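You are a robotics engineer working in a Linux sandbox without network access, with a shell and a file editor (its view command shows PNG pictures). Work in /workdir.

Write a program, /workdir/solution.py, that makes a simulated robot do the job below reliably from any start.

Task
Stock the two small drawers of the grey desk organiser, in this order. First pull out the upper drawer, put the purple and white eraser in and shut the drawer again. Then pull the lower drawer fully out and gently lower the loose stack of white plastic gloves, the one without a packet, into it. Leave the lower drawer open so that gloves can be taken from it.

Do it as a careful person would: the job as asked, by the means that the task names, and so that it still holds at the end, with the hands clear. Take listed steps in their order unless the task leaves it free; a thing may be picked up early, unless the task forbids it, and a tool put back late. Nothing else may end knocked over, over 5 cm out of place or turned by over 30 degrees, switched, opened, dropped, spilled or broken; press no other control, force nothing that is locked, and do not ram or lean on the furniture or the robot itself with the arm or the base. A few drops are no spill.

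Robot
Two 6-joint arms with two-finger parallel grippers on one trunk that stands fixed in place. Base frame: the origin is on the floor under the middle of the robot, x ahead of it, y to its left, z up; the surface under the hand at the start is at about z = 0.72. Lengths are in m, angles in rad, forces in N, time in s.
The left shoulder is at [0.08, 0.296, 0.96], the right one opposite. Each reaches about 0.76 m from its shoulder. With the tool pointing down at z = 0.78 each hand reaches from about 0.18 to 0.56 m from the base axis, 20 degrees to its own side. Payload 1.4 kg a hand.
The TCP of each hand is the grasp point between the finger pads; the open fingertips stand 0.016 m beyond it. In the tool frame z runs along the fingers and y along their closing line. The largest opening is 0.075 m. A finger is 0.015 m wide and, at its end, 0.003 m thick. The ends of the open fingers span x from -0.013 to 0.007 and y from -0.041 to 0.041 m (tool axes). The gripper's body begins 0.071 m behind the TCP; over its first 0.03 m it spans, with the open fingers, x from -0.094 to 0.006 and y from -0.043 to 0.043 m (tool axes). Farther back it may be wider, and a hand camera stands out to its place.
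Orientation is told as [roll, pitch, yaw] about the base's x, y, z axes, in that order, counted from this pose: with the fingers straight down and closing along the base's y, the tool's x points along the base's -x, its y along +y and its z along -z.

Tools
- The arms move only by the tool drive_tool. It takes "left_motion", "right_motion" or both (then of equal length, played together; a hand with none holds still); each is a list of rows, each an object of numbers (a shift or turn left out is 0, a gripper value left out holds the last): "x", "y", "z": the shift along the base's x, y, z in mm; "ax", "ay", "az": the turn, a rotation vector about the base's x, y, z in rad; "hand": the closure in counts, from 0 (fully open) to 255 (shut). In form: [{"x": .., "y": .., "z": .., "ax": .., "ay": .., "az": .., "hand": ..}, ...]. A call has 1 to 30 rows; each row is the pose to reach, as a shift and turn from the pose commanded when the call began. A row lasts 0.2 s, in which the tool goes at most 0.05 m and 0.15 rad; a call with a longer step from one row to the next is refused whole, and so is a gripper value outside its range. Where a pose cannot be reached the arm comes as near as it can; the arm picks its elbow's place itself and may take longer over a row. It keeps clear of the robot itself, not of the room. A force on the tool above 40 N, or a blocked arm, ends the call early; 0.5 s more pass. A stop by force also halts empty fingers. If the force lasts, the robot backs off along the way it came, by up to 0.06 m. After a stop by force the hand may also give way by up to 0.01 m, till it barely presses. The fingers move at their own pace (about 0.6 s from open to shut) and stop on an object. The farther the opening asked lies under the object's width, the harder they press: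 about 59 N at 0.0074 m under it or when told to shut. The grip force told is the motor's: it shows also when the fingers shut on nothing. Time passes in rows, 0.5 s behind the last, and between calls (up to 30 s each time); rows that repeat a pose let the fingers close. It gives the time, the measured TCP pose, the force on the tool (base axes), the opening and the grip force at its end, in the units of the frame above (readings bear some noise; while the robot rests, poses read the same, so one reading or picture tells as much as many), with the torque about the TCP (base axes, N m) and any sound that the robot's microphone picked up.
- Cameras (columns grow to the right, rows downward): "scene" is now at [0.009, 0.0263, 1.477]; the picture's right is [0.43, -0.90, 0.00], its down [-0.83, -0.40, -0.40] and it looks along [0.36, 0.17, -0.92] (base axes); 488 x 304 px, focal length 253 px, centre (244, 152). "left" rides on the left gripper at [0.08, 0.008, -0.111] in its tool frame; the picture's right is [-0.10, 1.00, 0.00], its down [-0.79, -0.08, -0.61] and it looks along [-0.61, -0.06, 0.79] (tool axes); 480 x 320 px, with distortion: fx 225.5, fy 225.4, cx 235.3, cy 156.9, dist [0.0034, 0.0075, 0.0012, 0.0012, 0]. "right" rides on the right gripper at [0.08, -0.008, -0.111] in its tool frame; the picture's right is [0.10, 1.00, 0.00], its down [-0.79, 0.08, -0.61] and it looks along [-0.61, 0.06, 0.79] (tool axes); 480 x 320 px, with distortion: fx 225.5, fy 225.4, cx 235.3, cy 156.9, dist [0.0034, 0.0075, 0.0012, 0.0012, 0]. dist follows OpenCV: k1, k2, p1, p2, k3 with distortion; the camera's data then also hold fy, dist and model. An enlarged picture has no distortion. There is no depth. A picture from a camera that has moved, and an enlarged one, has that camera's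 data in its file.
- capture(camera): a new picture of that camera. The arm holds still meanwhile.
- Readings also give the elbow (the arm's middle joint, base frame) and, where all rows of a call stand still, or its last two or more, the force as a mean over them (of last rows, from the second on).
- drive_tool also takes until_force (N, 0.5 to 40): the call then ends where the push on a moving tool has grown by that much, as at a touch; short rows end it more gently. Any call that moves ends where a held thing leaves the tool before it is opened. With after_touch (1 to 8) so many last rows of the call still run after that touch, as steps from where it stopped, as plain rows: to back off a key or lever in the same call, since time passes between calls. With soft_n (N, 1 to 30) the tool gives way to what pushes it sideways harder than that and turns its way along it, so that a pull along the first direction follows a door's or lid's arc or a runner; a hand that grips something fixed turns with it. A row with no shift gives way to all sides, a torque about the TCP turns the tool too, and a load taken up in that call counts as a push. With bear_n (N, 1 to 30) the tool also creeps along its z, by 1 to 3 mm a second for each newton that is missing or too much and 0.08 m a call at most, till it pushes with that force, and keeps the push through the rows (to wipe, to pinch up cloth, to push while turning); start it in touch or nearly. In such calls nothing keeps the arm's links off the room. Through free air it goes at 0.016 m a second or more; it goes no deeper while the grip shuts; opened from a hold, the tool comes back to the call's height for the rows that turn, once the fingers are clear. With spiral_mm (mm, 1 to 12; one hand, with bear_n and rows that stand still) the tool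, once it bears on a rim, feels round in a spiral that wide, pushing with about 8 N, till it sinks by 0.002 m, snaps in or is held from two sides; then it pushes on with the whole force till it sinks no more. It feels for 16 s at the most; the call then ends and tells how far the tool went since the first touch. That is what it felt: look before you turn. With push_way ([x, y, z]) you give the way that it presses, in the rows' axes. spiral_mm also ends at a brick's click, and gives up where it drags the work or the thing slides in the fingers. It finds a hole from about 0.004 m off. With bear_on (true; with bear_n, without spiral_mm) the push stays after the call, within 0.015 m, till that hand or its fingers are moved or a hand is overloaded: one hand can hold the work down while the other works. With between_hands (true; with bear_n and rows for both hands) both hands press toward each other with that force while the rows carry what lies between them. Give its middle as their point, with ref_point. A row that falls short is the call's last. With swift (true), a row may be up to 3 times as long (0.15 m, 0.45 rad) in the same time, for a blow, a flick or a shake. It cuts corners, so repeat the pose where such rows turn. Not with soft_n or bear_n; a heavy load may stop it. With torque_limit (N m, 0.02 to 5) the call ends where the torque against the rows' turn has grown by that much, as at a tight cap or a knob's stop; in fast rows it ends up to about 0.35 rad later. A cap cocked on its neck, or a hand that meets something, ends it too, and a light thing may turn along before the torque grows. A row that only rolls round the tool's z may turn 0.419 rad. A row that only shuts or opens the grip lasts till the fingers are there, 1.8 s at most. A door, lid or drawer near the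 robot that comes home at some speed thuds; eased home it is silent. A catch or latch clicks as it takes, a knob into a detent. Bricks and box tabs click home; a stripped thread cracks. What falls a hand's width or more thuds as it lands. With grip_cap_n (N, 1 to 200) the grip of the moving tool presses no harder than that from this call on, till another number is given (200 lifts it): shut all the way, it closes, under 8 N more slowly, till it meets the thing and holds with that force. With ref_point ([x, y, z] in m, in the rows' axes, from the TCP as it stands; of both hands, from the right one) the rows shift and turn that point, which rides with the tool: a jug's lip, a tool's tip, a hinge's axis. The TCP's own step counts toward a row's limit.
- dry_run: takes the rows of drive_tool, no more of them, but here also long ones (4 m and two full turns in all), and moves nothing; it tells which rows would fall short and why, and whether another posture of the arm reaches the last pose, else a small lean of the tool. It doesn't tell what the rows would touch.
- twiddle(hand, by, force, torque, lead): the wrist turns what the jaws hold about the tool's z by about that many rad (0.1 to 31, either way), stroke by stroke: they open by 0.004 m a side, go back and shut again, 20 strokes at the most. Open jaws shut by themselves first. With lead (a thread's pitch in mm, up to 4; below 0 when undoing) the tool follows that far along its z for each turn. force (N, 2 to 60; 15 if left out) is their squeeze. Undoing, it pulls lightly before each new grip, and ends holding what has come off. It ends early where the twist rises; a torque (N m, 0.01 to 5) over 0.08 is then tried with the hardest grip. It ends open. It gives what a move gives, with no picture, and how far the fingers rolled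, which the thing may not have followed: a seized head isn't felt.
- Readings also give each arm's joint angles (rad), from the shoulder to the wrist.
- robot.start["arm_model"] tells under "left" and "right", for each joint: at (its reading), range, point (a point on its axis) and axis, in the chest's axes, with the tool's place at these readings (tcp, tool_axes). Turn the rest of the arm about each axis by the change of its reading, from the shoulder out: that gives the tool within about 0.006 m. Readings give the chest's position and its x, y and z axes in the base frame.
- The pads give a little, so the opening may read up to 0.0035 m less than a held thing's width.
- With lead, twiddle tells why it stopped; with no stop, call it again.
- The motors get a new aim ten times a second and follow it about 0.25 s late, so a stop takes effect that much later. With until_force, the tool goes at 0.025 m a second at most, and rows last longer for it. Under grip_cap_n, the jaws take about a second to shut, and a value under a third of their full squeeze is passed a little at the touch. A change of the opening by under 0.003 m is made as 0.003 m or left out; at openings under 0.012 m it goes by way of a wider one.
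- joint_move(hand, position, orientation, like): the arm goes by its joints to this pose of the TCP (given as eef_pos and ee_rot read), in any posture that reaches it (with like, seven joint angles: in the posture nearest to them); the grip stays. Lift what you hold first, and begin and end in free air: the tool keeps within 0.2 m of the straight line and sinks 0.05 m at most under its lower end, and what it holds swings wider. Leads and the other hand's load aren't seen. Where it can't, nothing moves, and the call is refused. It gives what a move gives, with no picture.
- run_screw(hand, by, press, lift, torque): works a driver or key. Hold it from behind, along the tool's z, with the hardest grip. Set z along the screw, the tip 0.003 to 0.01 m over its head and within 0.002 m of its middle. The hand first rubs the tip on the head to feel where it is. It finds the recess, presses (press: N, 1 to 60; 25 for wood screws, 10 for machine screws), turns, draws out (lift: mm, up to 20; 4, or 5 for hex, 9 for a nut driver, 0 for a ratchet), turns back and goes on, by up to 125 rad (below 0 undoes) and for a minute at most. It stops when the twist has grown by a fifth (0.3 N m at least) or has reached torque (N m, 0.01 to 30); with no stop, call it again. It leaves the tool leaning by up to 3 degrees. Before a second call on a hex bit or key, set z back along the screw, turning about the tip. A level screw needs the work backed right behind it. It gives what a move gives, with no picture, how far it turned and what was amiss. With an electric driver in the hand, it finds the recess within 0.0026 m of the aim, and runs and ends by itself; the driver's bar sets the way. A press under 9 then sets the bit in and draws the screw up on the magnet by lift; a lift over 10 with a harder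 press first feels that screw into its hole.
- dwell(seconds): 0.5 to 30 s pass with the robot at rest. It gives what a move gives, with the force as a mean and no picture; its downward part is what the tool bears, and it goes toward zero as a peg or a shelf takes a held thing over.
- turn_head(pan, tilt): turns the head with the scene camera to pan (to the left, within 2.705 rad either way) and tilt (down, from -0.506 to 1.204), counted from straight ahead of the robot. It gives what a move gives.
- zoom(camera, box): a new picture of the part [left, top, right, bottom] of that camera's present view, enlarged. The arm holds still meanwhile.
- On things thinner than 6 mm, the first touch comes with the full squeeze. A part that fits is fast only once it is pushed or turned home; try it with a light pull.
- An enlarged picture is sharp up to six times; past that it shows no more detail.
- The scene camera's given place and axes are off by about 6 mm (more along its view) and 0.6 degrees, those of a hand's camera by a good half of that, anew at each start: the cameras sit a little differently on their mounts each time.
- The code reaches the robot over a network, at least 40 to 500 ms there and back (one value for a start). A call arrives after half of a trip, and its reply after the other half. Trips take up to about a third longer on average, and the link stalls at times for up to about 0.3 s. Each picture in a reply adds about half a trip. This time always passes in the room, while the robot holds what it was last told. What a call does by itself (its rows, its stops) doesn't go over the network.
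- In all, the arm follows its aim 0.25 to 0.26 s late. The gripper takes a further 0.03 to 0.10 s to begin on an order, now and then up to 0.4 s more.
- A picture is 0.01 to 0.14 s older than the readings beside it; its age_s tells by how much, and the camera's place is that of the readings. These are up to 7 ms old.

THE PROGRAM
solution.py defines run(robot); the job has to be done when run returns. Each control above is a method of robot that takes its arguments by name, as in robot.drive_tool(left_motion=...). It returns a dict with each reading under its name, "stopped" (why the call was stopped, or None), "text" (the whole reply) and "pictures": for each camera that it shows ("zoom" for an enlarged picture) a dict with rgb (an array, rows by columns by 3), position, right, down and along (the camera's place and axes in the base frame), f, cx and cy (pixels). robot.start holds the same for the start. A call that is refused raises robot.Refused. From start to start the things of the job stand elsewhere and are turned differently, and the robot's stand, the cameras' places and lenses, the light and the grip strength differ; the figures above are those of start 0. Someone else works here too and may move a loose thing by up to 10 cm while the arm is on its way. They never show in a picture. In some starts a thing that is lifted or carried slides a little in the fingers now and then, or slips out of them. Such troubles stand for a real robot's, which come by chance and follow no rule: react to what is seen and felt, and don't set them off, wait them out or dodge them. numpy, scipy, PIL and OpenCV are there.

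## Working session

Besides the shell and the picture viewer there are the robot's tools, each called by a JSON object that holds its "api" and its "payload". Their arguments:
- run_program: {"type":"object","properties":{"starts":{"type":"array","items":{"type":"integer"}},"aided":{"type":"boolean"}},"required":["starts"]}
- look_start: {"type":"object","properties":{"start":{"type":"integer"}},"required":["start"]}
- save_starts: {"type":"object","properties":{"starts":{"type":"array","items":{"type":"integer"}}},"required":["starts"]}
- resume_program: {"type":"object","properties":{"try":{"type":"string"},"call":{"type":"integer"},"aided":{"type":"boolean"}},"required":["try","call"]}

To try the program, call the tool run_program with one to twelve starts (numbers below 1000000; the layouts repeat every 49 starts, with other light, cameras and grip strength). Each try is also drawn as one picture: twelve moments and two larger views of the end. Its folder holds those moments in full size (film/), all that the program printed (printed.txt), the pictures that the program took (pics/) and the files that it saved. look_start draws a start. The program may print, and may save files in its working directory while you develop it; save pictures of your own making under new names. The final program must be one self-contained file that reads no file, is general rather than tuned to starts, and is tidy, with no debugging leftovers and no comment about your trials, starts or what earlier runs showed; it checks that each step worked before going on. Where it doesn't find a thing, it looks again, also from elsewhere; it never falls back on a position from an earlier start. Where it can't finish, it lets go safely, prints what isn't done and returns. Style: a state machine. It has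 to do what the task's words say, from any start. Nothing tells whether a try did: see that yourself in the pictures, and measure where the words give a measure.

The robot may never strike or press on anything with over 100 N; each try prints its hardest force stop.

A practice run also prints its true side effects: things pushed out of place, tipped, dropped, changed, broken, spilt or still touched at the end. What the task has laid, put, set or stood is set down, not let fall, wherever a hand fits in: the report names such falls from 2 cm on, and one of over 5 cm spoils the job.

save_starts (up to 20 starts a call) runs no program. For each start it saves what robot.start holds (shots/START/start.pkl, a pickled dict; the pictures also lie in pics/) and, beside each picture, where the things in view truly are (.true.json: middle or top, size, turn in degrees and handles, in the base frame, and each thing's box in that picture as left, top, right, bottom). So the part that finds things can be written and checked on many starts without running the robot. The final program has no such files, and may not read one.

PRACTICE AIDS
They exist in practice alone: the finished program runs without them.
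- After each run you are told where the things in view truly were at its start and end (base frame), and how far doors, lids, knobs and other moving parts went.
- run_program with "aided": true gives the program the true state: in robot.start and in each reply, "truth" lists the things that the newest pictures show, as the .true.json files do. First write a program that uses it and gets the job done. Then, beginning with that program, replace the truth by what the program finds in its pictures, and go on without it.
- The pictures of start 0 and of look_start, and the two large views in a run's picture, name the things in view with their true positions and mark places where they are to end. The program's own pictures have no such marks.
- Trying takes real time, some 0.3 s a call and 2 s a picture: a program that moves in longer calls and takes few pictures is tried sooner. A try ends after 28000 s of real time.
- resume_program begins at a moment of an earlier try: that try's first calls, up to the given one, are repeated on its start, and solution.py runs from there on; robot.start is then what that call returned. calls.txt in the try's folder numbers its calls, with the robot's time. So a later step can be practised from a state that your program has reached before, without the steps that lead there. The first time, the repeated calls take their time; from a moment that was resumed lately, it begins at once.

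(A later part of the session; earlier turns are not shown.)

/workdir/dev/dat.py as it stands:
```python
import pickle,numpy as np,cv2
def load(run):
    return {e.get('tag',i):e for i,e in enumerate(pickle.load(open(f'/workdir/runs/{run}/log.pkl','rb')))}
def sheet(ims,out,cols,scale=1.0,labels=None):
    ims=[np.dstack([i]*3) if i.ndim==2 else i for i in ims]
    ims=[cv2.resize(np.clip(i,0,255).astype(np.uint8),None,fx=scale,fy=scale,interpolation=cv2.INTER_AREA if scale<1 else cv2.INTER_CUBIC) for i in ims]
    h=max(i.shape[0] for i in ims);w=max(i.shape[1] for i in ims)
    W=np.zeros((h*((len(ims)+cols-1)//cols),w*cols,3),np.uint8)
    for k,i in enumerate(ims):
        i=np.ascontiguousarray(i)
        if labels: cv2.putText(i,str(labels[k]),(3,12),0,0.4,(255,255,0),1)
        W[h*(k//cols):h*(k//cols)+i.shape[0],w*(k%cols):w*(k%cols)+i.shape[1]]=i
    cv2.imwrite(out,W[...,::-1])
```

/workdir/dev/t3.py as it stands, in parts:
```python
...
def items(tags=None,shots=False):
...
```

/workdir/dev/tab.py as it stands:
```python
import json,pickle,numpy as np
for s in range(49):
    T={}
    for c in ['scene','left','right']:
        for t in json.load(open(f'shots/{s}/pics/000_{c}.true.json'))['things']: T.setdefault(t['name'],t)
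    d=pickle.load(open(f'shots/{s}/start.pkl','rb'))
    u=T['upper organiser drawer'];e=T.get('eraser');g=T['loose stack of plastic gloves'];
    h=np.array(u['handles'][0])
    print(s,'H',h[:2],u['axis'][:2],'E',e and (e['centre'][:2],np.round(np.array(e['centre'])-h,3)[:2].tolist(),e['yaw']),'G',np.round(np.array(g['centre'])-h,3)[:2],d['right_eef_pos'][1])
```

```bash
cd /workdir && cat src/g_job.py dev/rec.py dev/main.py dev/build.sh
```

```text
# ---------------------------------------------------------------------------------------------
# The job
# ---------------------------------------------------------------------------------------------

UPPER_OUT = 135 * MM            # how far the upper drawer is drawn for the eraser
SHUT_WITHIN = 2 * MM
OPEN_WITHIN = 5 * MM
TRAVEL_Z = TABLE_Z + 155 * MM   # fingertips clear of the organiser
GLOVES_CARRY_Z = TABLE_Z + 200 * MM
LIP_OPENING = 15 * MM
LIP_GRIP, ERASER_GRIP, GLOVES_GRIP, GLOVES_PRESS = 20, 25, 30, 14      # N
GOOD_FIT, POOR_FIT = 0.52, 0.4
MOST_VISITS = 12

# Parts of the hand camera's picture: round the fingertips, and round a drawer's front.
FINGERS_BOX, FRONT_BOX = (120, 60, 360, 220), (90, 20, 390, 220)

RIGHT_REST = pose((0.27, -0.29, 1.03), TOOL_DOWN)
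LEFT_REST = pose((0.2, 0.55, 1.02), from_above(55 * DEG))
# Where the left hand waits and how the head is turned for a look over the table.
LOOKOUTS = [(LEFT_REST, 0.35, 1.0), (LEFT_REST, -0.1, 1.05),
            (pose((0.3, 0.12, 1.0), from_above(20 * DEG, 10 * DEG)), 0.8, 1.1)]
# The parts of the table that the head's camera enlarges: x, y and half their size.
TABLE_PARTS = [(0.52, 0.2, 0.27), (0.35, 0.45, 0.2), (0.6, 0.45, 0.2), (0.42, -0.05, 0.25)]
# Where the hand's camera searches, in the organiser's frame: x, y and the way it faces.
SEARCH_PLACES = [(-0.15, 0.22, -30), (-0.1, 0.3, 10), (-0.33, 0.08, -20), (-0.33, 0.28, 30), (-0.22, -0.12, -20)]


class State(Enum):
    """Each state is carried out by the method of Job that bears its name."""
    PREPARE = "making room"
    SURVEY = "looking over the table"
    CHOOSE = "choosing the next step"
    OPEN_UPPER = "pulling out the upper drawer"
    FETCH_ERASER = "picking up the eraser"
    MOVE_ERASER = "moving the eraser clear of the organiser"
    STOW_ERASER = "putting the eraser in"
    SHUT_UPPER = "shutting the upper drawer"
    OPEN_LOWER = "pulling out the lower drawer"
    FETCH_GLOVES = "picking up the gloves"
    STOW_GLOVES = "lowering the gloves in"
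    CHECK_GLOVES = "checking the gloves"
    RECOVER = "backing off"
    DONE = "done"


def square(centre, half):
    return np.asarray(centre) + np.array(list(product((-half, half), (-half, half), (0,))))


class Job:
    def __init__(self, robot):
        self.robot = robot
        self.arm, self.other_arm = Arm(robot, "left"), Arm(robot, "right")
        self.organiser = None
        self.outs = {UPPER: 0.0, LOWER: 0.0}
        self.unsure = set()         # drawers that may have moved since they were measured
        self.eye_measured = False
        self.eraser = self.gloves = self.grasp = self.drawer_bend = None
        self.sheets = []
        self.eraser_in = self.gloves_in = False

    def run(self):
        state, visits = State.PREPARE, Counter()
        while state is not State.DONE:
            visits[state] += 1
            if visits[state] > MOST_VISITS * (4 if state is State.CHOOSE else 1):
                self.give_up()
                return
            try:
                state = getattr(self, state.name.lower())()
            except (Trouble, self.robot.Refused) as trouble:
                print(f"Trouble while {state.value}: {trouble}.")
                state = State.RECOVER
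        print("Done: the eraser is in the shut upper drawer and the gloves are in the open lower one.")

    # --- Seeing ------------------------------------------------------------------------------

    def at(self, x, y, z):
        return apply(self.organiser, (x, y, z))

    def floor_of(self, drawer):
        return DRAWER_RISE[drawer] + DRAWER_FLOOR_Z

    def planner(self, outs=None):
        return Planner(self.arm, self.organiser, outs or self.outs)

    def hand_in_view(self):
        return placed(hand_faces(self.arm.opening), inverse(self.arm.eye))

    def fit_organiser(self, view, outs, loose):
        """Aligns the organiser from where it is expected, else from where it seems to be."""
        view, hand = view.at(inverse(self.organiser) @ view.pose), self.hand_in_view()
        fit = align_organiser(view, outs, hand, loose)
        if fit.score < GOOD_FIT:
            aimed = view.at(aim_at_organiser(view, outs, hand)[1])
            for levels in (ROUGH_TO_FINE, ROUGH_TO_FINE[1:]):
                if fit.score < GOOD_FIT:
                    fit = max(fit, align_organiser(aimed, outs, hand, loose, levels), key=lambda f: f.score)
        return fit

    def sight(self, view, loose=(), guesses=({},)):
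        """Learns from a picture of the organiser where the hand is and how far drawers are out."""
        fit = max((self.fit_organiser(view, {**self.outs, **guess}, loose) for guess in guesses),
                  key=lambda f: f.score)
        tool = self.organiser @ fit.camera @ inverse(self.arm.eye)
        if fit.score < POOR_FIT or self.arm.distance_to(tool) > 50 * MM:
            raise Trouble("the organiser isn't seen as expected")
        self.arm.correct(tool)
        self.outs = fit.outs
        return view.at(tool @ self.arm.eye)

    def table_in(self, view, by_hand):
        """The part of a view that shows the table, or what lies on it."""
        local = view.at(inverse(self.organiser) @ view.pose)
        faces = organiser_faces(self.outs) + (placed(self.hand_in_view(), local.pose) if by_hand else [])
        hidden = grown(draw(faces, local, 1).part != TABLE, 3)
        if not by_hand:
            hidden |= self.arm.hides(view) | self.other_arm.hides(view)
        return ~hidden

    def in_upper_drawer(self, eraser):
        x, y, _ = apply(inverse(self.organiser), eraser.pose[:3, 3])
        return -self.outs[UPPER] < x < 20 * MM and abs(y) < DRAWER_INNER_Y

    def erasers_in(self, view, doubt):
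        """What looks like the eraser, in the upper drawer or on the table."""
        found = [eraser for eraser in find_erasers(view, TABLE_Z + self.floor_of(UPPER), doubt)
                 if self.in_upper_drawer(eraser)] or find_erasers(view, TABLE_Z, doubt)
        return [eraser for eraser in found if eraser.misfit < 4]

    def gloves_in_view(self, view, by_hand):
        """The unprinted white thing on the table that is most like the gloves."""
        sheets = find_sheets(view, self.table_in(view, by_hand), 25e-4)
        if not by_hand:
            self.sheets += sheets
        plain = [sheet for sheet in sheets if sheet.printed < 0.01 and sheet.cut < 0.6
                 and np.ptp(sheet.points, axis=0).max() < 0.35]
        return max(plain, key=lambda sheet: sheet.area * (1 - sheet.cut), default=None)

    def scene_views(self):
        """Enlarged pictures from the head, from one lookout after another."""
        for rest, pan, tilt in LOOKOUTS:
            self.travel(rest)
            self.robot.turn_head(pan=pan, tilt=tilt)
            whole = View.of(self.robot.capture(camera="scene")["pictures"]["scene"])

            def enlarge(centre, half):
                box = whole.box_round(square(centre, half))
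                return View.of(self.robot.zoom(camera="scene", box=box)["pictures"]["zoom"])

            for x, y, half in TABLE_PARTS:
                yield enlarge((x, y, TABLE_Z), half), enlarge

    # --- Moving ------------------------------------------------------------------------------

    def travel(self, target, opening=None, height=TRAVEL_Z, step=30 * MM):
        """Goes to the target straight if that is clear, else over the organiser."""
        start, corners = self.arm.tool, []
        if self.organiser is not None and (height > TRAVEL_Z or not self.way_is_clear(start, target)):
            corners = [shifted(tool, Z * (height - apply(tool, TIP)[2])) for tool in (start, target)
                       if apply(tool, TIP)[2] < height - 5 * MM]
        if corners and opening is not None and self.arm.tip[2] < height - 5 * MM:
            self.arm.go(corners.pop(0), step=step)
        self.arm.go(*corners, target, opening=opening, step=step)

    def way_is_clear(self, start, target):
        way = self.arm.line(start, target, 15 * MM)
        return (min(lowest(tool, MAX_OPENING) for tool in way) > TABLE_Z + 35 * MM
                and self.planner().clear(way, MAX_OPENING, 25 * MM))

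    def hover(self, point, tilts, opening=None, **options):
        """Brings the fingertips to the point, square to the organiser, at the first tilt in reach."""
        tools = [tip_at(point, from_above(heading(self.organiser), tilt * DEG)) for tilt in tilts]
        self.travel(next(filter(self.arm.reaches, tools), tools[-1]), opening, **options)

    def view_drawers(self, loose=()):
        """Looks at the whole of both drawers from above and before them."""
        self.hover(self.at(-0.2, 0, 0.17), (20, 30), MAX_OPENING)
        corners = list(product((-0.18, 0.05), (-0.13, 0.1), (0, 0.11)))
        view = self.arm.look(self.arm.box_round(apply(self.organiser, corners)))
        for drawer in list(self.unsure):
            view = self.sight(view, [drawer], [{drawer: out} for out in np.linspace(0, STROKE, 9)])
            self.unsure.remove(drawer)
        return self.sight(view, loose)

    def measure_eye(self):
        """Finds how the hand's camera truly sits, from the open fingers against the light."""
        for x, tilt in ((-0.15, 35), (-0.12, 45)):
            self.hover(self.at(x, 0, 0.215), [tilt], MAX_OPENING)
            view = self.arm.look(FINGERS_BOX)
            fit = align_fingers(view.at(self.arm.mount), self.arm.opening)
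            if fit.score > 0.75:
                self.arm.eye, self.eye_measured = fit.camera, True
                self.sight(view.at(self.arm.tool @ self.arm.eye))
                return
        raise Trouble("the fingers aren't seen clearly")

    def face_drawer(self, drawer, height, opening, goal):
        """Brings the fingertips close before a drawer's front, at that height on it."""
        def spot(out, gap):
            return self.at(-out - gap, 0, DRAWER_RISE[drawer] + height)

        choices = [from_the_front(heading(self.organiser), pitch * DEG) for pitch in (26, 30, 34, 38, 42)]
        ends = [spot(min(self.outs[drawer], goal), 0), spot(max(self.outs[drawer], goal), 30 * MM)]
        axes = next((axes for axes in choices
                     if self.arm.reaches(*(tip_at(end, axes) for end in ends), margin=0.04)), choices[-1])
        self.travel(tip_at(spot(self.outs[drawer], 50 * MM), axes), opening)
        self.sight(self.arm.look(FRONT_BOX))
        self.arm.go(tip_at(spot(self.outs[drawer], 27 * MM), axes), step=6 * MM)
        self.sight(self.arm.look(FRONT_BOX), [drawer] if self.outs[drawer] > SHUT_WITHIN else [])
        self.advance(spot(self.outs[drawer], 14 * MM))

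    def advance(self, point, step=3 * MM):
        """Takes the fingertips to the point without turning the hand."""
        self.arm.shift(point - self.arm.tip, step)

    def slide(self, drawer, goal, beyond=0.0, step=8 * MM):
        """Moves the drawer that is held or touched along its runners, and measures where it got."""
        self.unsure.add(drawer)
        self.arm.shift(self.organiser[:3, 0] * (self.outs[drawer] - goal - beyond), step)
        self.outs[drawer] = goal
        self.sight(self.arm.look(FRONT_BOX), [drawer])
        self.unsure.remove(drawer)

    def leave_drawer(self, drawer):
        self.arm.shift(self.organiser[:3, :3] @ (-30 * MM, 0, 8 * MM), 8 * MM)
        self.sight(self.arm.look(FRONT_BOX), [drawer])

    def pull(self, drawer, goal):
        """Pinches the lip of a drawer and draws it out."""
        height = LIP_Z - 0.5 * MM
        self.face_drawer(drawer, height, LIP_OPENING, goal)
        reach = LIP_OPENING / 2 * -self.arm.tool[2, 2]
        self.advance(self.at(-self.outs[drawer] - reach, 0, DRAWER_RISE[drawer] + height))
        if not 2 * MM < self.arm.grip(LIP_GRIP) < 8 * MM:
            raise Trouble("the fingers missed the lip")
        self.sight(self.arm.look(FRONT_BOX))
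        for out in (70 * MM, goal):
            if out > self.outs[drawer] + 2 * MM:
                self.slide(drawer, out, 5 * MM if out == STROKE else 0.0)
                if self.arm.opening < 1.5 * MM:
                    self.unsure.add(drawer)
                    raise Trouble("the lip slipped from the fingers")
        self.arm.release(LIP_OPENING)
        self.leave_drawer(drawer)

    def set_eraser_down(self, spots, outs):
        """Carries the eraser over the first spot that will do, and tells the pose to set it down."""
        planner = self.planner(outs)
        for margin in (14 * MM, 7 * MM):
            tool = planner.set_down(self.eraser, self.grasp, spots, margin)
            if tool is not None:
                return tool
        raise Trouble("there is no room to set the eraser down")

    def let_eraser_go(self):
        self.arm.release(self.eraser.width + 12 * MM)
        self.grasp = None

    # --- States ------------------------------------------------------------------------------

    def prepare(self):
        self.other_arm.go(RIGHT_REST)
        return State.SURVEY

    def survey(self):
        """Finds the organiser and what is still to be put in."""
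        organiser, self.eraser, self.gloves, self.sheets = None, None, None, []
        for view, enlarge in self.scene_views():
            if organiser is None:
                found, score = find_organiser(view, self.outs)
                if score < POOR_FIT:
                    continue
                organiser = self.organiser = found
            if not self.eraser_in and self.eraser is None:
                for eraser in self.erasers_in(view, 2 * MM)[:3]:
                    if self.eraser is None:
                        closer = self.erasers_in(enlarge(eraser.pose[:3, 3], 0.06), 2 * MM)
                        self.eraser = closer[0] if closer else None
            if not self.gloves_in and self.gloves is None:
                self.gloves = self.gloves_in_view(view, by_hand=False)
            if self.gloves_in or (self.gloves if self.eraser_in else self.eraser):
                break
        if organiser is None:
            raise Trouble("the organiser isn't found")
        if not self.eye_measured:
            self.measure_eye()
        if self.unsure:
            self.view_drawers()
        return State.CHOOSE

    def choose(self):
        upper_is_shut = self.outs[UPPER] < SHUT_WITHIN
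        if not self.eraser_in:
            if self.eraser is None:
                return State.SURVEY if upper_is_shut else State.SHUT_UPPER
            if self.in_upper_drawer(self.eraser) or self.easy_grasp():
                return State.FETCH_ERASER if self.outs[UPPER] > UPPER_OUT - 12 * MM else State.OPEN_UPPER
            return State.FETCH_ERASER if upper_is_shut else State.SHUT_UPPER
        if not upper_is_shut:
            return State.SHUT_UPPER
        if self.outs[LOWER] < STROKE - OPEN_WITHIN:
            return State.OPEN_LOWER
        if not self.gloves_in:
            return State.SURVEY if self.gloves is None else State.FETCH_GLOVES
        self.travel(LEFT_REST)
        return State.DONE

    def easy_grasp(self):
        """A plain grasp of the eraser with room to spare beside the open upper drawer, or None."""
        return self.planner({**self.outs, UPPER: UPPER_OUT}).grasp(self.eraser, 16 * MM, limit=12)

    def open_upper(self):
        self.pull(UPPER, UPPER_OUT)
        return State.CHOOSE

    def fetch_eraser(self):
        planner = self.planner()
        grasp = (planner.grasp(self.eraser, 16 * MM, limit=12) or planner.grasp(self.eraser, 10 * MM)
                 or planner.grasp(self.eraser, 4 * MM))
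        if grasp is None:
            raise Trouble("the eraser lies out of reach")
        self.travel(shifted(grasp.tool, 75 * MM * Z), grasp.opening)
        for half, tolerance, height in ((0.13, 28 * MM, 28 * MM), (0.06, 12 * MM, 8 * MM)):
            expected = self.eraser.pose
            view = self.arm.look(self.arm.box_round(square(expected[:3, 3], half)))
            seen = self.erasers_in(view, 12 * MM)
            if not seen:
                raise Trouble("the eraser is no longer where it was")
            seen, shift = seen[0], expected[:3, 3] - seen[0].pose[:3, 3]
            self.arm.correct(shifted(self.arm.tool, seen.lift * Z))
            if norm(shift) > tolerance or abs(expected[:3, 0] @ seen.pose[:3, 1]) > np.sin(15 * DEG):
                self.eraser = seen
                self.arm.go(shifted(grasp.tool, 75 * MM * Z))
                return State.CHOOSE
            self.arm.correct(shifted(self.arm.tool, shift))
            self.arm.go(shifted(grasp.tool, height * Z), step=height / 2)
        self.arm.touch_down()
        width = self.arm.grip(ERASER_GRIP)
        sections = [section for section in ERASER_SECTIONS if abs(section[0] - 1 * MM - width) < 4 * MM]
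        if not sections:
            raise Trouble("the fingers missed the eraser")
        self.eraser = self.eraser._replace(width=sections[0][0], height=sections[0][1])
        self.grasp = grasp
        self.arm.shift(50 * MM * Z, 10 * MM)
        return self.carry_on()

    def carry_on(self):
        return State.STOW_ERASER if self.outs[UPPER] > UPPER_OUT - 12 * MM else State.MOVE_ERASER

    def move_eraser(self):
        spots = [self.at(x, y, 0) for y in (0.17, 0.22, 0.12) for x in (-0.2, -0.26, -0.14)]
        spots = [spot for spot in spots
                 if all(np.linalg.norm(sheet.points - spot, axis=1).min() > 70 * MM for sheet in self.sheets)]
        tool = self.set_eraser_down(spots, {**self.outs, UPPER: UPPER_OUT})
        self.travel(shifted(tool, 20 * MM * Z), step=20 * MM)
        self.arm.touch_down()
        self.let_eraser_go()
        self.arm.shift(60 * MM * Z, 15 * MM)
        return State.SURVEY

    def stow_eraser(self):
        floor = self.floor_of(UPPER)
        spots = [self.at(share * -self.outs[UPPER], 0, floor) for share in (0.56, 0.49, 0.63)]
        tool = self.set_eraser_down(spots, self.outs)
        self.travel(shifted(tool, 80 * MM * Z), step=20 * MM)
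        self.sight(self.arm.look())
        self.arm.go(shifted(tool, 25 * MM * Z), step=10 * MM)
        self.sight(self.arm.look())
        self.advance(apply(tool, TIP) + 2 * MM * Z, 4 * MM)
        self.let_eraser_go()
        self.arm.shift(70 * MM * Z, 15 * MM)
        seen = self.erasers_in(self.view_drawers([UPPER]), 3 * MM)
        if not (seen and self.in_upper_drawer(seen[0])):
            raise Trouble("the eraser isn't seen in the drawer")
        self.eraser_in = True
        return State.CHOOSE

    def shut_upper(self):
        """Pushes the drawer home with the shut fingers, the last of the way slowly."""
        height = LIP_Z - 20 * MM
        self.face_drawer(UPPER, height, 0.0, 0.0)
        self.advance(self.at(-self.outs[UPPER] - 2 * MM, 0, DRAWER_RISE[UPPER] + height))
        if self.outs[UPPER] > 30 * MM:
            self.slide(UPPER, 20 * MM)
        self.unsure.add(UPPER)
        self.advance(self.at(1.5 * MM, 0, DRAWER_RISE[UPPER] + height), 2 * MM)
        self.outs[UPPER] = 0.0
        self.leave_drawer(UPPER)
        self.unsure.remove(UPPER)
        return State.CHOOSE if self.eraser_in else State.SURVEY

    def open_lower(self):
        self.pull(LOWER, STROKE)
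        return State.CHOOSE

    def over_lower_drawer(self, z):
        return self.at(-0.43 * self.outs[LOWER], 0, z - TABLE_Z)

    def fetch_gloves(self):
        """Presses the open fingers on the stack, so that they gather all its layers."""
        self.hover(self.over_lower_drawer(TABLE_Z + 0.14), (22, 28, 34), MAX_OPENING)
        self.sight(self.arm.look())
        self.drawer_bend = self.arm.bend
        for height in (0.11, 0.11, 0.11):
            self.hover(self.gloves.centre + height * Z, (22, 28, 34, 40))
            view = self.arm.look()
            try:
                view = self.sight(view)
            except Trouble:
                pass
            self.gloves = self.gloves_in_view(view, by_hand=True)
            if self.gloves is None:
                raise Trouble("the gloves are no longer where they were")
            if self.gloves.cut < 0.08:
                break
        plan = self.planner().pinch(self.gloves.centre, self.gloves.yaw, (MAX_OPENING, 55 * MM), 8 * MM)
        if plan is None:
            raise Trouble("the gloves lie out of reach")
        tool, opening = plan
        self.arm.go(shifted(tool, 60 * MM * Z), shifted(tool, 18 * MM * Z), step=15 * MM, opening=opening)
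        view = self.arm.look()
        table = self.table_in(view, by_hand=True)
        pixels = view.project(self.gloves.points)
        columns, rows = pixels[view.shows(pixels)].astype(int).T
        if white_on(view, table)[rows, columns].sum() < 0.7 * table[rows, columns].sum():
            raise Trouble("the gloves are no longer where they were")
        self.arm.touch_down()
        with self.arm.pressing(GLOVES_PRESS):
            width = self.arm.grip(GLOVES_GRIP)
        if width < 2 * MM:
            raise Trouble("the fingers missed the gloves")
        self.grasp = Grasp(tool, opening, np.arccos(-tool[2, 2]), 0.0)
        return State.STOW_GLOVES

    def stow_gloves(self):
        self.arm.shift((GLOVES_CARRY_Z - self.arm.tip[2]) * Z, 15 * MM)
        if self.arm.opening < 1.5 * MM:
            raise Trouble("the gloves slipped from the fingers")
        self.arm.bend = self.drawer_bend
        axes = from_above(heading(self.organiser), max(self.grasp.tilt, 22 * DEG))
        self.arm.go(tip_at(self.over_lower_drawer(GLOVES_CARRY_Z), axes), step=15 * MM)
        self.arm.go(tip_at(self.over_lower_drawer(TABLE_Z + self.floor_of(LOWER) + 15 * MM), axes), step=7 * MM)
        self.arm.release(30 * MM)
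        self.grasp = None
        self.arm.shift(100 * MM * Z, 10 * MM)
        return State.CHECK_GLOVES

    def check_gloves(self):
        self.view_drawers([LOWER])
        self.gloves_in = True
        return State.CHOOSE

    def recover(self):
        """Goes on with a thing that is still held; else frees the fingers and looks round anew."""
        self.arm.note(self.robot.dwell(seconds=0.5))
        if self.grasp and self.arm.opening > (1.5 * MM if self.eraser_in else 7 * MM):
            return State.STOW_GLOVES if self.eraser_in else self.carry_on()
        self.grasp = None
        self.back_off()
        return State.SURVEY

    def back_off(self):
        level = -self.arm.tool[2, 2] < np.cos(45 * DEG)
        self.arm.release(max(self.arm.opening, LIP_OPENING if level else 34 * MM))
        if self.arm.tip[2] < TRAVEL_Z:
            self.arm.shift(-35 * MM * self.arm.tool[:3, 2] if level else 40 * MM * Z, 10 * MM)

    def give_up(self):
        print("Not done.")


def run(robot):
    Job(robot).run()
import pickle as _pickle, traceback as _tb
np.set_printoptions(precision=1, suppress=True, linewidth=200)
class Recorder:
    def __init__(s, robot):
        s._r=robot; s.start=robot.start; s.Refused=robot.Refused; s.log=[]; s.last=robot.start; s.n=0; s.truth=robot.start.get('truth'); s.label=''; s.calls=[]; s.sv=None
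    def __getattr__(s, name):
        f=getattr(s._r,name)
        def call(**kw):
            r=f(**kw); s.n+=1
            s.calls.append((name,kw,{a:b for a,b in r.items() if a not in('pictures','truth','text')}))
            if r.get('truth'): s.truth=r['truth']
            if 'left_eef_pos' in r: s.last=r
            for k,p in (r.get('pictures') or {}).items():
                s.log.append(dict(tag='%d%s'%(s.n,s.label),pic=p,camera=kw.get('camera'),state={a:b for a,b in s.last.items() if a not in('pictures','truth','arm_model')},truth=r.get('truth')))
            extra={k:v for k,v in r.items() if not k.startswith(('left_','right_','chest','head','text','truth','pictures','time','stopped','left joints allow','right joints allow')) and 'has an f' not in k}
            if (extra or r.get('stopped')) and name!='dry_run': print('  call',s.n,name,r.get('stopped'),str(extra)[:200])
            return r
        return call
    def thing(s,name):
        for t in s.truth or []:
            if t['name'].startswith(name): return t
    def save(s):
        _pickle.dump(s.log,open('log.pkl','wb')); _pickle.dump(s.calls,open('calls.pkl','wb')); _pickle.dump(dict(s.start),open('start.pkl','wb'))
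def run(robot):
    rec=Recorder(robot)
    try: main(rec)
    except Exception: print(_tb.format_exc()[-900:])
    finally: rec.save()
import os
def main(robot):
    job=Job(robot); F=open('trace.txt','w')
    def note(*a): print(*a,file=F,flush=True)
    def tipO(): return (apply(inverse(job.organiser),job.arm.tip)/MM) if job.organiser is not None else None
    for st in State:
        n=st.name.lower()
        if hasattr(job,n):
            def wrap(f=getattr(job,n),n=n):
                def g():
                    robot.label=' '+n; note('==',n,'call',robot.n,'t',robot.last['time'])
                    try: return f()
                    except Exception as e: note('!!',repr(e)); raise
                return g
            setattr(job,n,wrap())
    fo=job.fit_organiser
    def fit(view,outs,loose):
        f=fo(view,outs,loose); t=job.organiser@f.camera@inverse(job.arm.eye); d=between(job.arm.tool,t)
        if f.score>robot.log[-1].get('fit',{}).get('score',-1): robot.log[-1].update(fit=f._asdict(),eye=job.arm.eye,guess=inverse(job.organiser)@view.pose,outs0=outs,loose=loose,opening=job.arm.opening)
        u,l=robot.thing('upper org'),robot.thing('lower org')
        note(robot.n,'fit %.2f'%f.score,'corr',(apply(t,TIP)-job.arm.tip)/MM,d[3:]/DEG,'tip',apply(f.camera@inverse(job.arm.eye),TIP)/MM,'outs',np.array([f.outs[UPPER],f.outs[LOWER]])/MM,'w %.1f'%(job.arm.opening/MM),u and u['now'],l and l['now'])
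        return f
    job.fit_organiser=fit
    ei=job.erasers_in
    def er(view,doubt):
        r=ei(view,doubt); robot.log[-1].update(view=view.pose,erasers=[x._asdict() for x in r],O=job.organiser,outs=dict(job.outs))
        note(robot.n,'erasers',[(apply(inverse(job.organiser),x.pose[:3,3])/MM,round(heading(x.pose)/DEG),round(x.width/MM),'lift %.1f mis %.1f'%(x.lift/MM,x.misfit)) for x in r]); return r
    job.erasers_in=er
    gi=job.gloves_in_view
    def gl(view,by_hand):
        r=gi(view,by_hand); robot.log[-1].update(view=view.pose,O=job.organiser,outs=dict(job.outs))
        note(robot.n,'gloves',r and (apply(inverse(job.organiser),r.centre)/MM,round(r.yaw/DEG),'a %d cut %.2f'%(r.area*1e4,r.cut))); return r
    job.gloves_in_view=gl
    for n in ('grip','touch_down','release'):
        def wrap(f=getattr(job.arm,n),n=n):
            def g(*a):
                t=tipO(); r=f(*a); note(robot.n,n,t,'->',tipO(),'w %.1f'%(job.arm.opening/MM),'F',robot.last['left_wrist_force']); return r
            return g
        setattr(job.arm,n,wrap())
    if 'tweak' in globals(): tweak(job,robot,note)
    job.run()
#!/bin/bash
# build.sh [tail files...]
cd /workdir; cat src/*.py "$@" > solution.py; python3 -c "import ast;ast.parse(open('solution.py').read())" && wc -l solution.py
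```

```bash
cd /workdir && cat runs/014_start0/trace.txt | head -60; ls runs/014_start0; cat dev/show.py; cat dev/mods.py
```

```text
== prepare call 0 t 0.0
== survey call 1 t 2.8
5 erasers [(array([-172. ,  112.9,    0. ]), 132, 12, 'lift 1.1 mis 1.8')]
6 erasers [(array([-172.2,  113. ,    0. ]), -46, 12, 'lift 2.8 mis 2.5')]
6 gloves (array([-152.5, -203. ,    4. ]), 5, 'a 178 cut 0.00')
8 fit 0.61 corr [-21.3 -10.4   7.4] [ 0.3 -2.4 -1.5] tip [-172.2   -9.2  219.5] outs [0. 0.] w 75.0 0.0 0.0
== choose call 8 t 18.7
== open_upper call 8 t 18.7
10 fit 0.72 corr [ -6.3  10.9 -10.9] [ 2.3 -0.5  0.3] tip [-54.6   9.5  90.2] outs [0. 0.] w 14.9 0.0 0.0
12 fit 0.70 corr [-0.3  3.5  1.8] [-0.  -0.   0.1] tip [-26.6   2.8 100.5] outs [0. 0.] w 14.9 0.0 0.0
15 grip [-5.9  0.8 94.7] -> [-1.5  0.2 98.9] w 3.1 F [-1.7, 0.1, 0.6]
16 fit 0.71 corr [-3.2  1.7  0.9] [-0.  -0.1  0.7] tip [ -3.8   1.4 100.3] outs [0. 0.] w 3.1 -0.0 0.0
18 fit 0.65 corr [ 4.3 -3.7 -2.1] [ 0.3  0.2 -0.3] tip [-68.4   0.7 100.3] outs [64.2  0. ] w 3.1 0.0644 0.0
20 fit 0.62 corr [ 2.5  0.1 -2.7] [ 0.1  0.4 -1.7] tip [-137.4    0.6  100.4] outs [132.6   0. ] w 3.1 0.1319 0.0
21 release [-137.4    0.6  100.4] -> [-139.4    0.3   99.4] w 15.2 F [0.3, 1.1, 0.1]
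23 fit 0.64 corr [-8.6 -4.6 -1.3] [ 0.2 -0.5  1.4] tip [-180.7   -6.8  100.8] outs [139.8   0. ] w 15.2 0.1319 0.0
== choose call 23 t 53.6
== fetch_eraser call 23 t 53.6
26 erasers [(array([-164.1,   81.4,    0. ]), 136, 22, 'lift 55.4 mis 2.9')]
== choose call 27 t 68.0
== shut_upper call 27 t 68.0
31 fit 0.23 corr [ -9.2  14.5 -14.6] [ 0.8 10.2  1.3] tip [-197.3   13.6   76.2] outs [139.8   0. ] w 0.0 0.1319 0.0
!! Trouble("the organiser isn't seen as expected")
== recover call 31 t 79.1
33 release [-189.    -0.8   90.1] -> [-189.    -1.2   90.7] w 14.9 F [0.4, 1.4, 4.0]
!! Trouble('the arm fell short')
== recover call 34 t 85.8
36 release [-189.    -1.3   90.7] -> [-189.    -1.3   90.7] w 14.9 F [1.2, 1.2, 3.5]
!! Trouble('the arm fell short')
== recover call 37 t 90.0
39 release [-189.    -1.3   90.7] -> [-189.    -1.3   90.7] w 14.9 F [0.6, 0.4, 2.4]
!! Trouble('the arm fell short')
== recover call 40 t 94.2
42 release [-189.    -1.3   90.8] -> [-189.    -1.3   90.8] w 14.9 F [-0.6, 0.3, 3.3]
!! Trouble('the arm fell short')
== recover call 43 t 98.4
45 release [-189.    -1.3   90.8] -> [-189.    -1.3   90.8] w 14.9 F [1.1, 0.2, 3.4]
!! Trouble('the arm fell short')
== recover call 46 t 102.8
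48 release [-189.    -1.3   90.8] -> [-189.    -1.3   90.8] w 14.9 F [0.1, 0.7, 2.9]
!! Trouble('the arm fell short')
== recover call 49 t 107.0
51 release [-188.9   -1.3   90.8] -> [-188.9   -1.3   90.8] w 14.9 F [0.5, 0.5, 2.8]
!! Trouble('the arm fell short')
== recover call 52 t 111.2
54 release [-188.9   -1.3   90.8] -> [-188.9   -1.3   90.8] w 14.9 F [0.2, 0.7, 3.1]
!! Trouble('the arm fell short')
== recover call 55 t 115.5
57 release [-188.9   -1.3   90.8] -> [-188.9   -1.3   90.8] w 14.9 F [0.4, 0.0, 3.4]
!! Trouble('the arm fell short')
== recover call 58 t 119.8
60 release [-188.9   -1.3   90.8] -> [-188.9   -1.3   90.9] w 14.9 F [0.9, -0.2, 2.3]
!! Trouble('the arm fell short')
== recover call 61 t 124.1
63 release [-188.9   -1.3   90.9] -> [-188.9   -1.4   90.9] w 14.9 F [0.1, 0.4, 3.8]
!! Trouble('the arm fell short')
== recover call 64 t 128.4
66 release [-188.9   -1.4   90.9] -> [-188.9   -1.4   90.9] w 14.9 F [0.4, 1.2, 2.9]
!! Trouble('the arm fell short')
calls.pkl
calls.txt
film
film.png
log.pkl
pics
printed.txt
solution.py
start.pkl
trace.txt
# show.py run [tags or index range] : sheet of logged pictures with fitted overlay
import sys; sys.path.insert(0,'/workdir/dev')
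from mods import *
import argparse
p=argparse.ArgumentParser(); p.add_argument('run'); p.add_argument('-i',default=':'); p.add_argument('-c',type=int,default=3); p.add_argument('-s',type=float,default=1.0); p.add_argument('-o',action='store_true'); a=p.parse_args()
L=pickle.load(open(f'/workdir/runs/{a.run}/log.pkl','rb'))
L=eval(f'L[{a.i}]') if ':' in a.i else [L[int(i)] for i in a.i.split(',')]
ims=[]
for e in L:
    v=View.of(e['pic'])
    if a.o and 'fit' in e: ims.append(overlay(v.at(e['fit']['camera']),organiser_faces(e['fit']['outs']),1))
    else: ims.append(np.clip(v.rgb*(230/np.percentile(v.rgb,99.5)),0,255))
sheet(ims,'/workdir/tmp/a.png',a.c,a.s,[e['tag'] for e in L])
import glob,sys,pickle,time
sys.path.insert(0,'/workdir/dev')
for _f in sorted(glob.glob('/workdir/src/*.py')): exec(compile(open(_f).read(),_f,'exec'))
from dat import load,sheet
np.set_printoptions(precision=2,suppress=True,linewidth=170)
def overlay(view,faces,k=2,table=True):
    im=cv2.resize(np.clip(view.rgb*(200/np.percentile(view.rgb,99)),0,255).astype(np.uint8),None,fx=k,fy=k,interpolation=cv2.INTER_CUBIC)
    big=View(im,view.pose,view.f*k,view.cx*k,view.cy*k)
    im[cv2.Canny((np.clip(draw(faces,big,1,table).shade,0,1.25)*200).astype(np.uint8),15,25)>0]=(255,60,0)
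    return im
```

```bash
cd /workdir && python3 dev/tab.py 2>&1 | head -60; cat dev/t5.py
```

```text
0 H [0.554 0.188] [-1.0, 0.0] E ([0.382, 0.304], [-0.172, 0.116], 136.0) G [-0.151 -0.209] -0.2975
1 H [0.554 0.188] [-1.0, 0.0] E ([0.441, 0.406], [-0.113, 0.218], 25.0) G [-0.151 -0.209] -0.2978
2 H [0.604 0.188] [-1.0, 0.0] E ([0.454, 0.311], [-0.15, 0.123], 24.0) G [-0.151 -0.209] -0.0322
3 H [0.604 0.238] [-1.0, 0.0] E ([0.489, 0.5], [-0.115, 0.262], -8.0) G [-0.151 -0.209] -0.2973
4 H [0.554 0.238] [-1.0, 0.0] E ([0.526, 0.51], [-0.028, 0.272], 23.0) G [-0.151 -0.209] -0.303
5 H [0.604 0.188] [-1.0, 0.0] E ([0.459, 0.4], [-0.145, 0.212], -137.0) G [-0.151 -0.209] -0.0339
6 H [0.604 0.238] [-1.0, 0.0] E ([0.536, 0.391], [-0.068, 0.153], 152.0) G [-0.151 -0.209] -0.3003
7 H [0.554 0.138] [-1.0, 0.0] E ([0.616, 0.443], [0.062, 0.305], 172.0) G [-0.151 -0.209] -0.0454
8 H [0.554 0.138] [-1.0, 0.0] E ([0.318, 0.208], [-0.236, 0.07], -160.0) G [-0.151 -0.209] -0.0355
9 H [0.604 0.138] [-1.0, 0.0] E ([0.673, 0.246], [0.069, 0.108], -62.0) G [-0.151 -0.209] -0.0244
10 H [0.604 0.238] [-1.0, 0.0] E ([0.378, 0.22], [-0.226, -0.018], 56.0) G [-0.151 -0.209] -0.3024
11 H [0.654 0.238] [-1.0, 0.0] E ([0.478, 0.378], [-0.176, 0.14], -42.0) G [-0.151 -0.209] -0.0301
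12 H [0.554 0.188] [-1.0, 0.0] E ([0.286, 0.239], [-0.268, 0.051], -123.0) G [-0.151 -0.209] -0.3032
13 H [0.554 0.238] [-1.0, 0.0] E ([0.457, 0.438], [-0.097, 0.2], -58.0) G [-0.151 -0.209] -0.3015
14 H [0.554 0.188] [-1.0, 0.0] E ([0.456, 0.432], [-0.098, 0.244], -81.0) G [-0.151 -0.209] -0.3027
15 H [0.654 0.138] [-1.0, 0.0] E ([0.364, 0.418], [-0.29, 0.28], 50.0) G [-0.151 -0.209] -0.0418
16 H [0.654 0.138] [-1.0, 0.0] E ([0.547, 0.222], [-0.107, 0.084], -17.0) G [-0.151 -0.209] -0.0631
17 H [0.554 0.188] [-1.0, 0.0] E ([0.264, 0.456], [-0.29, 0.268], 41.0) G [-0.151 -0.209] -0.3025
18 H [0.604 0.138] [-1.0, 0.0] E ([0.624, 0.392], [0.02, 0.254], -42.0) G [-0.151 -0.209] -0.016
19 H [0.554 0.188] [-1.0, 0.0] E ([0.338, 0.367], [-0.216, 0.179], 68.0) G [-0.151 -0.209] -0.3023
20 H [0.554 0.188] [-1.0, 0.0] E ([0.31, 0.327], [-0.244, 0.139], 46.0) G [-0.151 -0.209] -0.3023
21 H [0.604 0.188] [-1.0, 0.0] E None G [-0.151 -0.209] -0.2974
22 H [0.604 0.188] [-1.0, 0.0] E ([0.348, 0.255], [-0.256, 0.067], -114.0) G [-0.151 -0.209] -0.0262
23 H [0.554 0.138] [-1.0, 0.0] E ([0.41, 0.386], [-0.144, 0.248], 113.0) G [-0.151 -0.209] -0.298
24 H [0.554 0.238] [-1.0, 0.0] E ([0.267, 0.207], [-0.287, -0.031], -97.0) G [-0.151 -0.209] -0.2978
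25 H [0.604 0.188] [-1.0, 0.0] E ([0.298, 0.251], [-0.306, 0.063], -104.0) G [-0.151 -0.209] -0.0452
26 H [0.554 0.188] [-1.0, 0.0] E ([0.523, 0.276], [-0.031, 0.088], 162.0) G [-0.151 -0.209] -0.2976
27 H [0.554 0.188] [-1.0, 0.0] E ([0.276, 0.482], [-0.278, 0.294], 38.0) G [-0.151 -0.209] -0.2978
28 H [0.654 0.138] [-1.0, 0.0] E ([0.473, 0.118], [-0.181, -0.02], 72.0) G [-0.151 -0.209] -0.0575
29 H [0.604 0.188] [-1.0, 0.0] E ([0.285, 0.281], [-0.319, 0.093], 175.0) G [-0.151 -0.209] -0.043
30 H [0.604 0.138] [-1.0, 0.0] E ([0.512, 0.282], [-0.092, 0.144], -9.0) G [-0.151 -0.209] -0.0238
31 H [0.654 0.238] [-1.0, 0.0] E ([0.402, 0.445], [-0.252, 0.207], -69.0) G [-0.151 -0.209] -0.2976
32 H [0.654 0.188] [-1.0, 0.0] E ([0.376, 0.251], [-0.278, 0.063], 28.0) G [-0.151 -0.209] -0.298
33 H [0.654 0.238] [-1.0, 0.0] E ([0.309, 0.338], [-0.345, 0.1], 59.0) G [-0.151 -0.209] -0.3025
34 H [0.554 0.188] [-1.0, 0.0] E ([0.227, 0.461], [-0.327, 0.273], -35.0) G [-0.151 -0.209] -0.3005
35 H [0.604 0.138] [-1.0, 0.0] E ([0.407, 0.255], [-0.197, 0.117], -21.0) G [-0.151 -0.209] -0.033
36 H [0.654 0.188] [-1.0, 0.0] E ([0.444, 0.258], [-0.21, 0.07], -8.0) G [-0.151 -0.209] -0.026
37 H [0.654 0.238] [-1.0, 0.0] E ([0.408, 0.538], [-0.246, 0.3], -21.0) G [-0.151 -0.209] -0.3028
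38 H [0.604 0.238] [-1.0, 0.0] E ([0.491, 0.384], [-0.113, 0.146], 116.0) G [-0.151 -0.209] -0.3019
39 H [0.604 0.238] [-1.0, 0.0] E ([0.445, 0.453], [-0.159, 0.215], -54.0) G [-0.151 -0.209] -0.3025
40 H [0.654 0.138] [-1.0, 0.0] E ([0.565, 0.383], [-0.089, 0.245], 2.0) G [-0.151 -0.209] -0.0237
41 H [0.604 0.188] [-1.0, 0.0] E ([0.242, 0.346], [-0.362, 0.158], -110.0) G [-0.151 -0.209] -0.2978
42 H [0.604 0.188] [-1.0, 0.0] E ([0.407, 0.496], [-0.197, 0.308], -23.0) G [-0.151 -0.209] -0.297
43 H [0.654 0.238] [-1.0, 0.0] E ([0.542, 0.474], [-0.112, 0.236], 151.0) G [-0.151 -0.209] -0.2973
44 H [0.604 0.188] [-1.0, 0.0] E ([0.445, 0.306], [-0.159, 0.118], 94.0) G [-0.151 -0.209] -0.0203
45 H [0.654 0.238] [-1.0, 0.0] E ([0.494, 0.301], [-0.16, 0.063], -75.0) G [-0.151 -0.209] -0.2978
46 H [0.604 0.238] [-1.0, 0.0] E ([0.466, 0.375], [-0.138, 0.137], -122.0) G [-0.151 -0.209] -0.3019
47 H [0.604 0.188] [-1.0, 0.0] E ([0.487, 0.376], [-0.117, 0.188], -23.0) G [-0.151 -0.209] -0.2981
48 H [0.604 0.238] [-1.0, 0.0] E ([0.489, 0.376], [-0.115, 0.138], 24.0) G [-0.151 -0.209] -0.3028
from mods import *
import json
class R: pass
def setup(s):
    r=R(); r.start=pickle.load(open(f'/workdir/shots/{s}/start.pkl','rb')); T={}
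    for c in ['scene','left','right']:
        for t in json.load(open(f'/workdir/shots/{s}/pics/000_{c}.true.json'))['things']: T.setdefault(t['name'],t)
    return Arm(r,'left'),pose(np.array(T['upper organiser drawer']['centre'])+[-0.087,0,-0.069]),T
def desc(g):
    if g is None: return 'NONE'
    return 'tilt %d off %d lean %d'%(round(g.tilt/DEG),round(g.offset/MM),round(np.arcsin(g.tool[2,1])/DEG))
if __name__=='__main__':
  for s in range(49):
    a,O,T=setup(s); e=T.get('eraser')
    if not e: continue
    E=Eraser(flat_pose(*e['centre'][:2],0.72,e['yaw']*DEG),.022,.012,0,0); t0=time.time()
    P=Planner(a,O,{UPPER:.135,LOWER:0}); g=P.grasp(E,0.012); g0=g or Planner(a,O,{UPPER:0,LOWER:0}).grasp(E,0.008)
    t=g and P.set_down(E,g,[apply(O,(-x*MM,0,DRAWER_RISE[UPPER]+DRAWER_FLOOR_Z)) for x in (76,66,86)],0.012)
    G=np.array(T['loose stack of plastic gloves']['centre']); p=Planner(a,O,{UPPER:0,LOWER:.145}).pinch(G,0.07,[0.075],0.01)
    print(s,desc(g),'' if g else desc(g0),'place',None if t is None else (round(np.arccos(-t[2,2])/DEG),round(apply(inverse(O)@t,TIP)[0]/MM)),'pinch',p and (round(np.arccos(-p[0][2,2])/DEG),round(np.arctan2(-p[0][0,1],p[0][1,1])/DEG)),'%.1fs'%(time.time()-t0))
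```

```bash
cd /workdir && python3 dev/show.py 014_start0 -i 0:16 -c 4 -s 0.7 && python3 - <<'E'
import pickle
c=pickle.load(open('runs/014_start0/calls.pkl','rb'))
for i,(n,kw,r) in enumerate(c[22:36],23):
    print(i,n,len(kw.get('left_motion',[])),r.get('left_eef_pos'),r.get('left_joint angles'),[ (k,str(v)[:300]) for k,v in r.items() if 'reach' in k])
E
```

```text
23 zoom 0 None None []
24 drive_tool 8 [0.3722, 0.1762, 0.8825] [0.792, 0.096, 0.0, 2.71, -0.553, 2.258, -1.084] []
25 drive_tool 30 [0.3757, 0.3189, 0.8275] [-0.22, 0.188, 0.0, 2.304, 0.33, 1.068, -0.866] []
26 zoom 0 None None []
27 drive_tool 6 [0.3678, 0.3166, 0.7736] [-0.222, 0.335, 0.0, 2.412, 0.072, 1.063, -0.866] []
28 drive_tool 7 [0.3804, 0.3201, 0.8486] [-0.225, 0.148, 0.0, 2.253, 0.417, 1.059, -0.874] []
29 drive_tool 30 [0.3438, 0.2027, 0.7983] [0.799, 0.607, 0.0, 2.887, -1.244, 2.26, -1.079] []
30 drive_tool 4 [0.3419, 0.2035, 0.7885] [0.803, 0.684, 0.0, 2.883, -1.312, 2.26, -1.079] [('left hand out of reach, approached as far as the arm can', "row 2 (row 2: the arm would meet the robot's body; short by 0.007 m and 0.0 rad)")]
31 zoom 0 None None []
32 dwell 0 [0.3419, 0.2033, 0.7885] [0.803, 0.684, 0.0, 2.882, -1.312, 2.26, -1.079] []
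33 drive_tool 2 [0.342, 0.2029, 0.789] [0.806, 0.688, 0.0, 2.88, -1.319, 2.267, -1.075] []
34 drive_tool 6 [0.342, 0.2028, 0.789] [0.806, 0.688, 0.0, 2.88, -1.319, 2.267, -1.075] [('left hand out of reach, approached as far as the arm can', "row 1 (row 1: the arm would meet the robot's body; short by 0.012 m and 0.017 rad)")]
35 dwell 0 [0.342, 0.2028, 0.789] [0.806, 0.688, 0.0, 2.88, -1.319, 2.267, -1.075] []
36 drive_tool 2 [0.342, 0.2028, 0.789] [0.806, 0.688, 0.0, 2.88, -1.319, 2.267, -1.075] []
```

View /workdir/tmp/a.png

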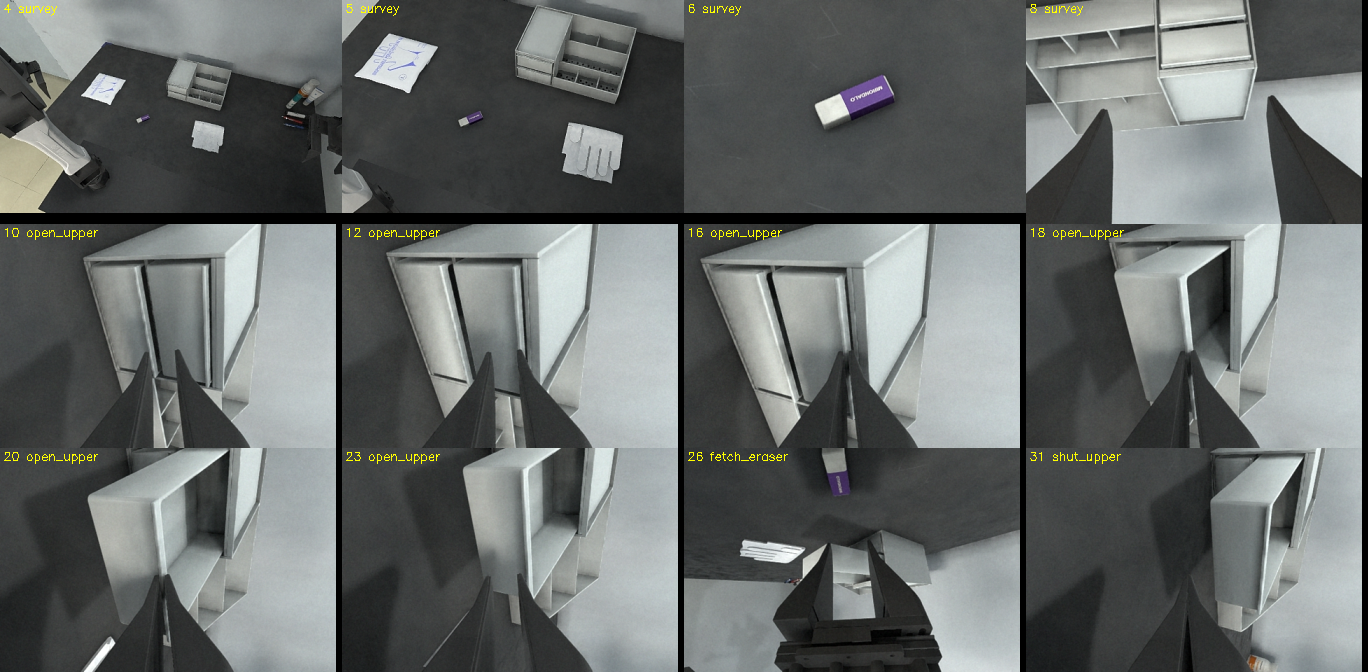

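```bash
cd /workdir && sed -n 1,48p runs/014_start11/trace.txt | cut -c1-170; python3 dev/show.py 014_start11 -i 9:21 -c 4 -s 0.7
```

```text
== prepare call 0 t 0.0
== survey call 1 t 3.7
5 erasers [(array([-183.2,  140.2,    0. ]), -38, 12, 'lift 0.9 mis 1.7')]
6 erasers [(array([-183.4,  139.5,    0. ]), 136, 12, 'lift 2.0 mis 2.1')]
6 gloves (array([-158.1, -203.4,    4. ]), 4, 'a 183 cut 0.00')
8 fit 0.62 corr [-7.7  6.9  2.5] [ 0.1 -0.5 -0.4] tip [-157.7    7.   217.2] outs [0. 0.] w 75.1 0.0 0.0
== choose call 8 t 16.4
== open_upper call 8 t 16.4
10 fit 0.72 corr [-2.  -2.7 -8. ] [-0.3  0.7 -0.8] tip [-49.2  -2.   92.1] outs [0. 0.] w 15.2 0.0 0.0
12 fit 0.68 corr [-1.2 -2.5  0.6] [-0.2  0.1  0.1] tip [-24.8   0.2 102. ] outs [0. 0.] w 15.2 0.0 0.0
15 grip [-4.1  1.  96.5] -> [ -0.6   0.5 101.2] w 3.3 F [-3.8, 0.2, 2.0]
16 fit 0.71 corr [-4.3 -1.2 -0.4] [0.1 0.  0.7] tip [ -3.9   0.8 100.4] outs [0. 0.] w 3.3 -0.0 0.0001
18 fit 0.68 corr [ 2.4 -0.7 -0.5] [ 0.4 -0.1  0.6] tip [-68.6  -0.  100.4] outs [64.2  0. ] w 3.3 0.0646 0.0001
20 fit 0.65 corr [ 0.5 -3.1 -0.6] [ 0.1 -0.1 -0.1] tip [-138.8   -0.2  100.2] outs [134.4   0. ] w 3.0 0.1344 0.0001
21 release [-138.8   -0.2  100.2] -> [-140.9   -1.8   99.6] w 15.2 F [3.1, 0.6, -3.1]
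23 fit 0.68 corr [ 0.6 -1.9 -0.3] [-0.1  0.1 -0.1] tip [-171.5   -1.1  104.8] outs [134.1   0. ] w 15.2 0.1345 0.0001
== choose call 23 t 44.0
== fetch_eraser call 23 t 44.0
27 erasers [(array([-176.1,  124.4,    0. ]), 139, 22, 'lift 23.9 mis 2.0')]
29 erasers [(array([-181. ,  142.6,    0. ]), 137, 22, 'lift -13.5 mis 1.1')]
31 touch_down [-189.2  137.6   10.7] -> [-189.1  137.6   10.5] w 33.7 F [-6.1, -1.7, 6.5]
32 grip [-189.1  137.6   10.5] -> [-183.1  139.3   10.5] w 21.5 F [-3.8, -1.2, 4.4]
== stow_eraser call 33 t 65.7
35 fit 0.54 corr [  0.9 -10.   -8. ] [-1.5 -1.2  0.9] tip [-69.   -8.5 143.9] outs [134.1   0. ] w 21.5 0.1345 0.0001
37 fit 0.48 corr [-0.8 -2.6  0.3] [-0.8  0.3 -0.4] tip [-75.8  -1.6  90.8] outs [134.1   0. ] w 21.5 0.1345 0.0001
39 release [-75.3   0.7  71.3] -> [-75.3   0.8  71.2] w 34.4 F [-1.0, 0.7, 2.1]
42 fit 0.63 corr [ 6.9 -1.2  5.6] [0.5 0.1 0.2] tip [-190.6   -0.1  177.7] outs [130.9   0. ] w 74.4 0.1339 0.0001
42 erasers []
!! Trouble("the eraser isn't seen in the drawer")
== recover call 42 t 84.6
44 release [-191.     0.1  177.7] -> [-191.2    0.   177.5] w 74.4 F [4.9, -0.7, 0.2]
== survey call 44 t 87.7
48 erasers [(array([-97.5,   1.5,  58.7]), -177, 22, 'lift 1.4 mis 2.5')]
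49 erasers [(array([-95.4,   3.4,  58.7]), 178, 22, 'lift 3.6 mis 3.8')]
49 gloves (array([-158.9, -208.3,    4. ]), 4, 'a 183 cut 0.00')
== choose call 49 t 93.0
== fetch_eraser call 49 t 93.0
51 erasers [(array([-60.7, -10.7,  58.7]), -176, 22, 'lift 22.2 mis 1.9')]
== choose call 52 t 102.2
== fetch_eraser call 52 t 102.2
54 erasers [(array([-83.7,  -6.4,  58.7]), -179, 22, 'lift -18.5 mis 0.9')]
56 erasers [(array([110.8, -26. ,   0. ]), -88, 22, 'lift 24.1 mis 1.5')]
== choose call 57 t 109.3
== shut_upper call 57 t 109.3
61 fit 0.30 corr [-15.7  -3.2  -0.6] [ 1.5 -3.   1.1] tip [-193.1   -3.    82.2] outs [130.9   0. ] w 0.0 0.1339 0.0001
!! Trouble("the organiser isn't seen as expected")
== recover call 61 t 120.4
63 release [-178.8   -1.5   83. ] -> [-178.5   -1.4   83. ] w 15.2 F [0.8, -0.1, 2.8]
```

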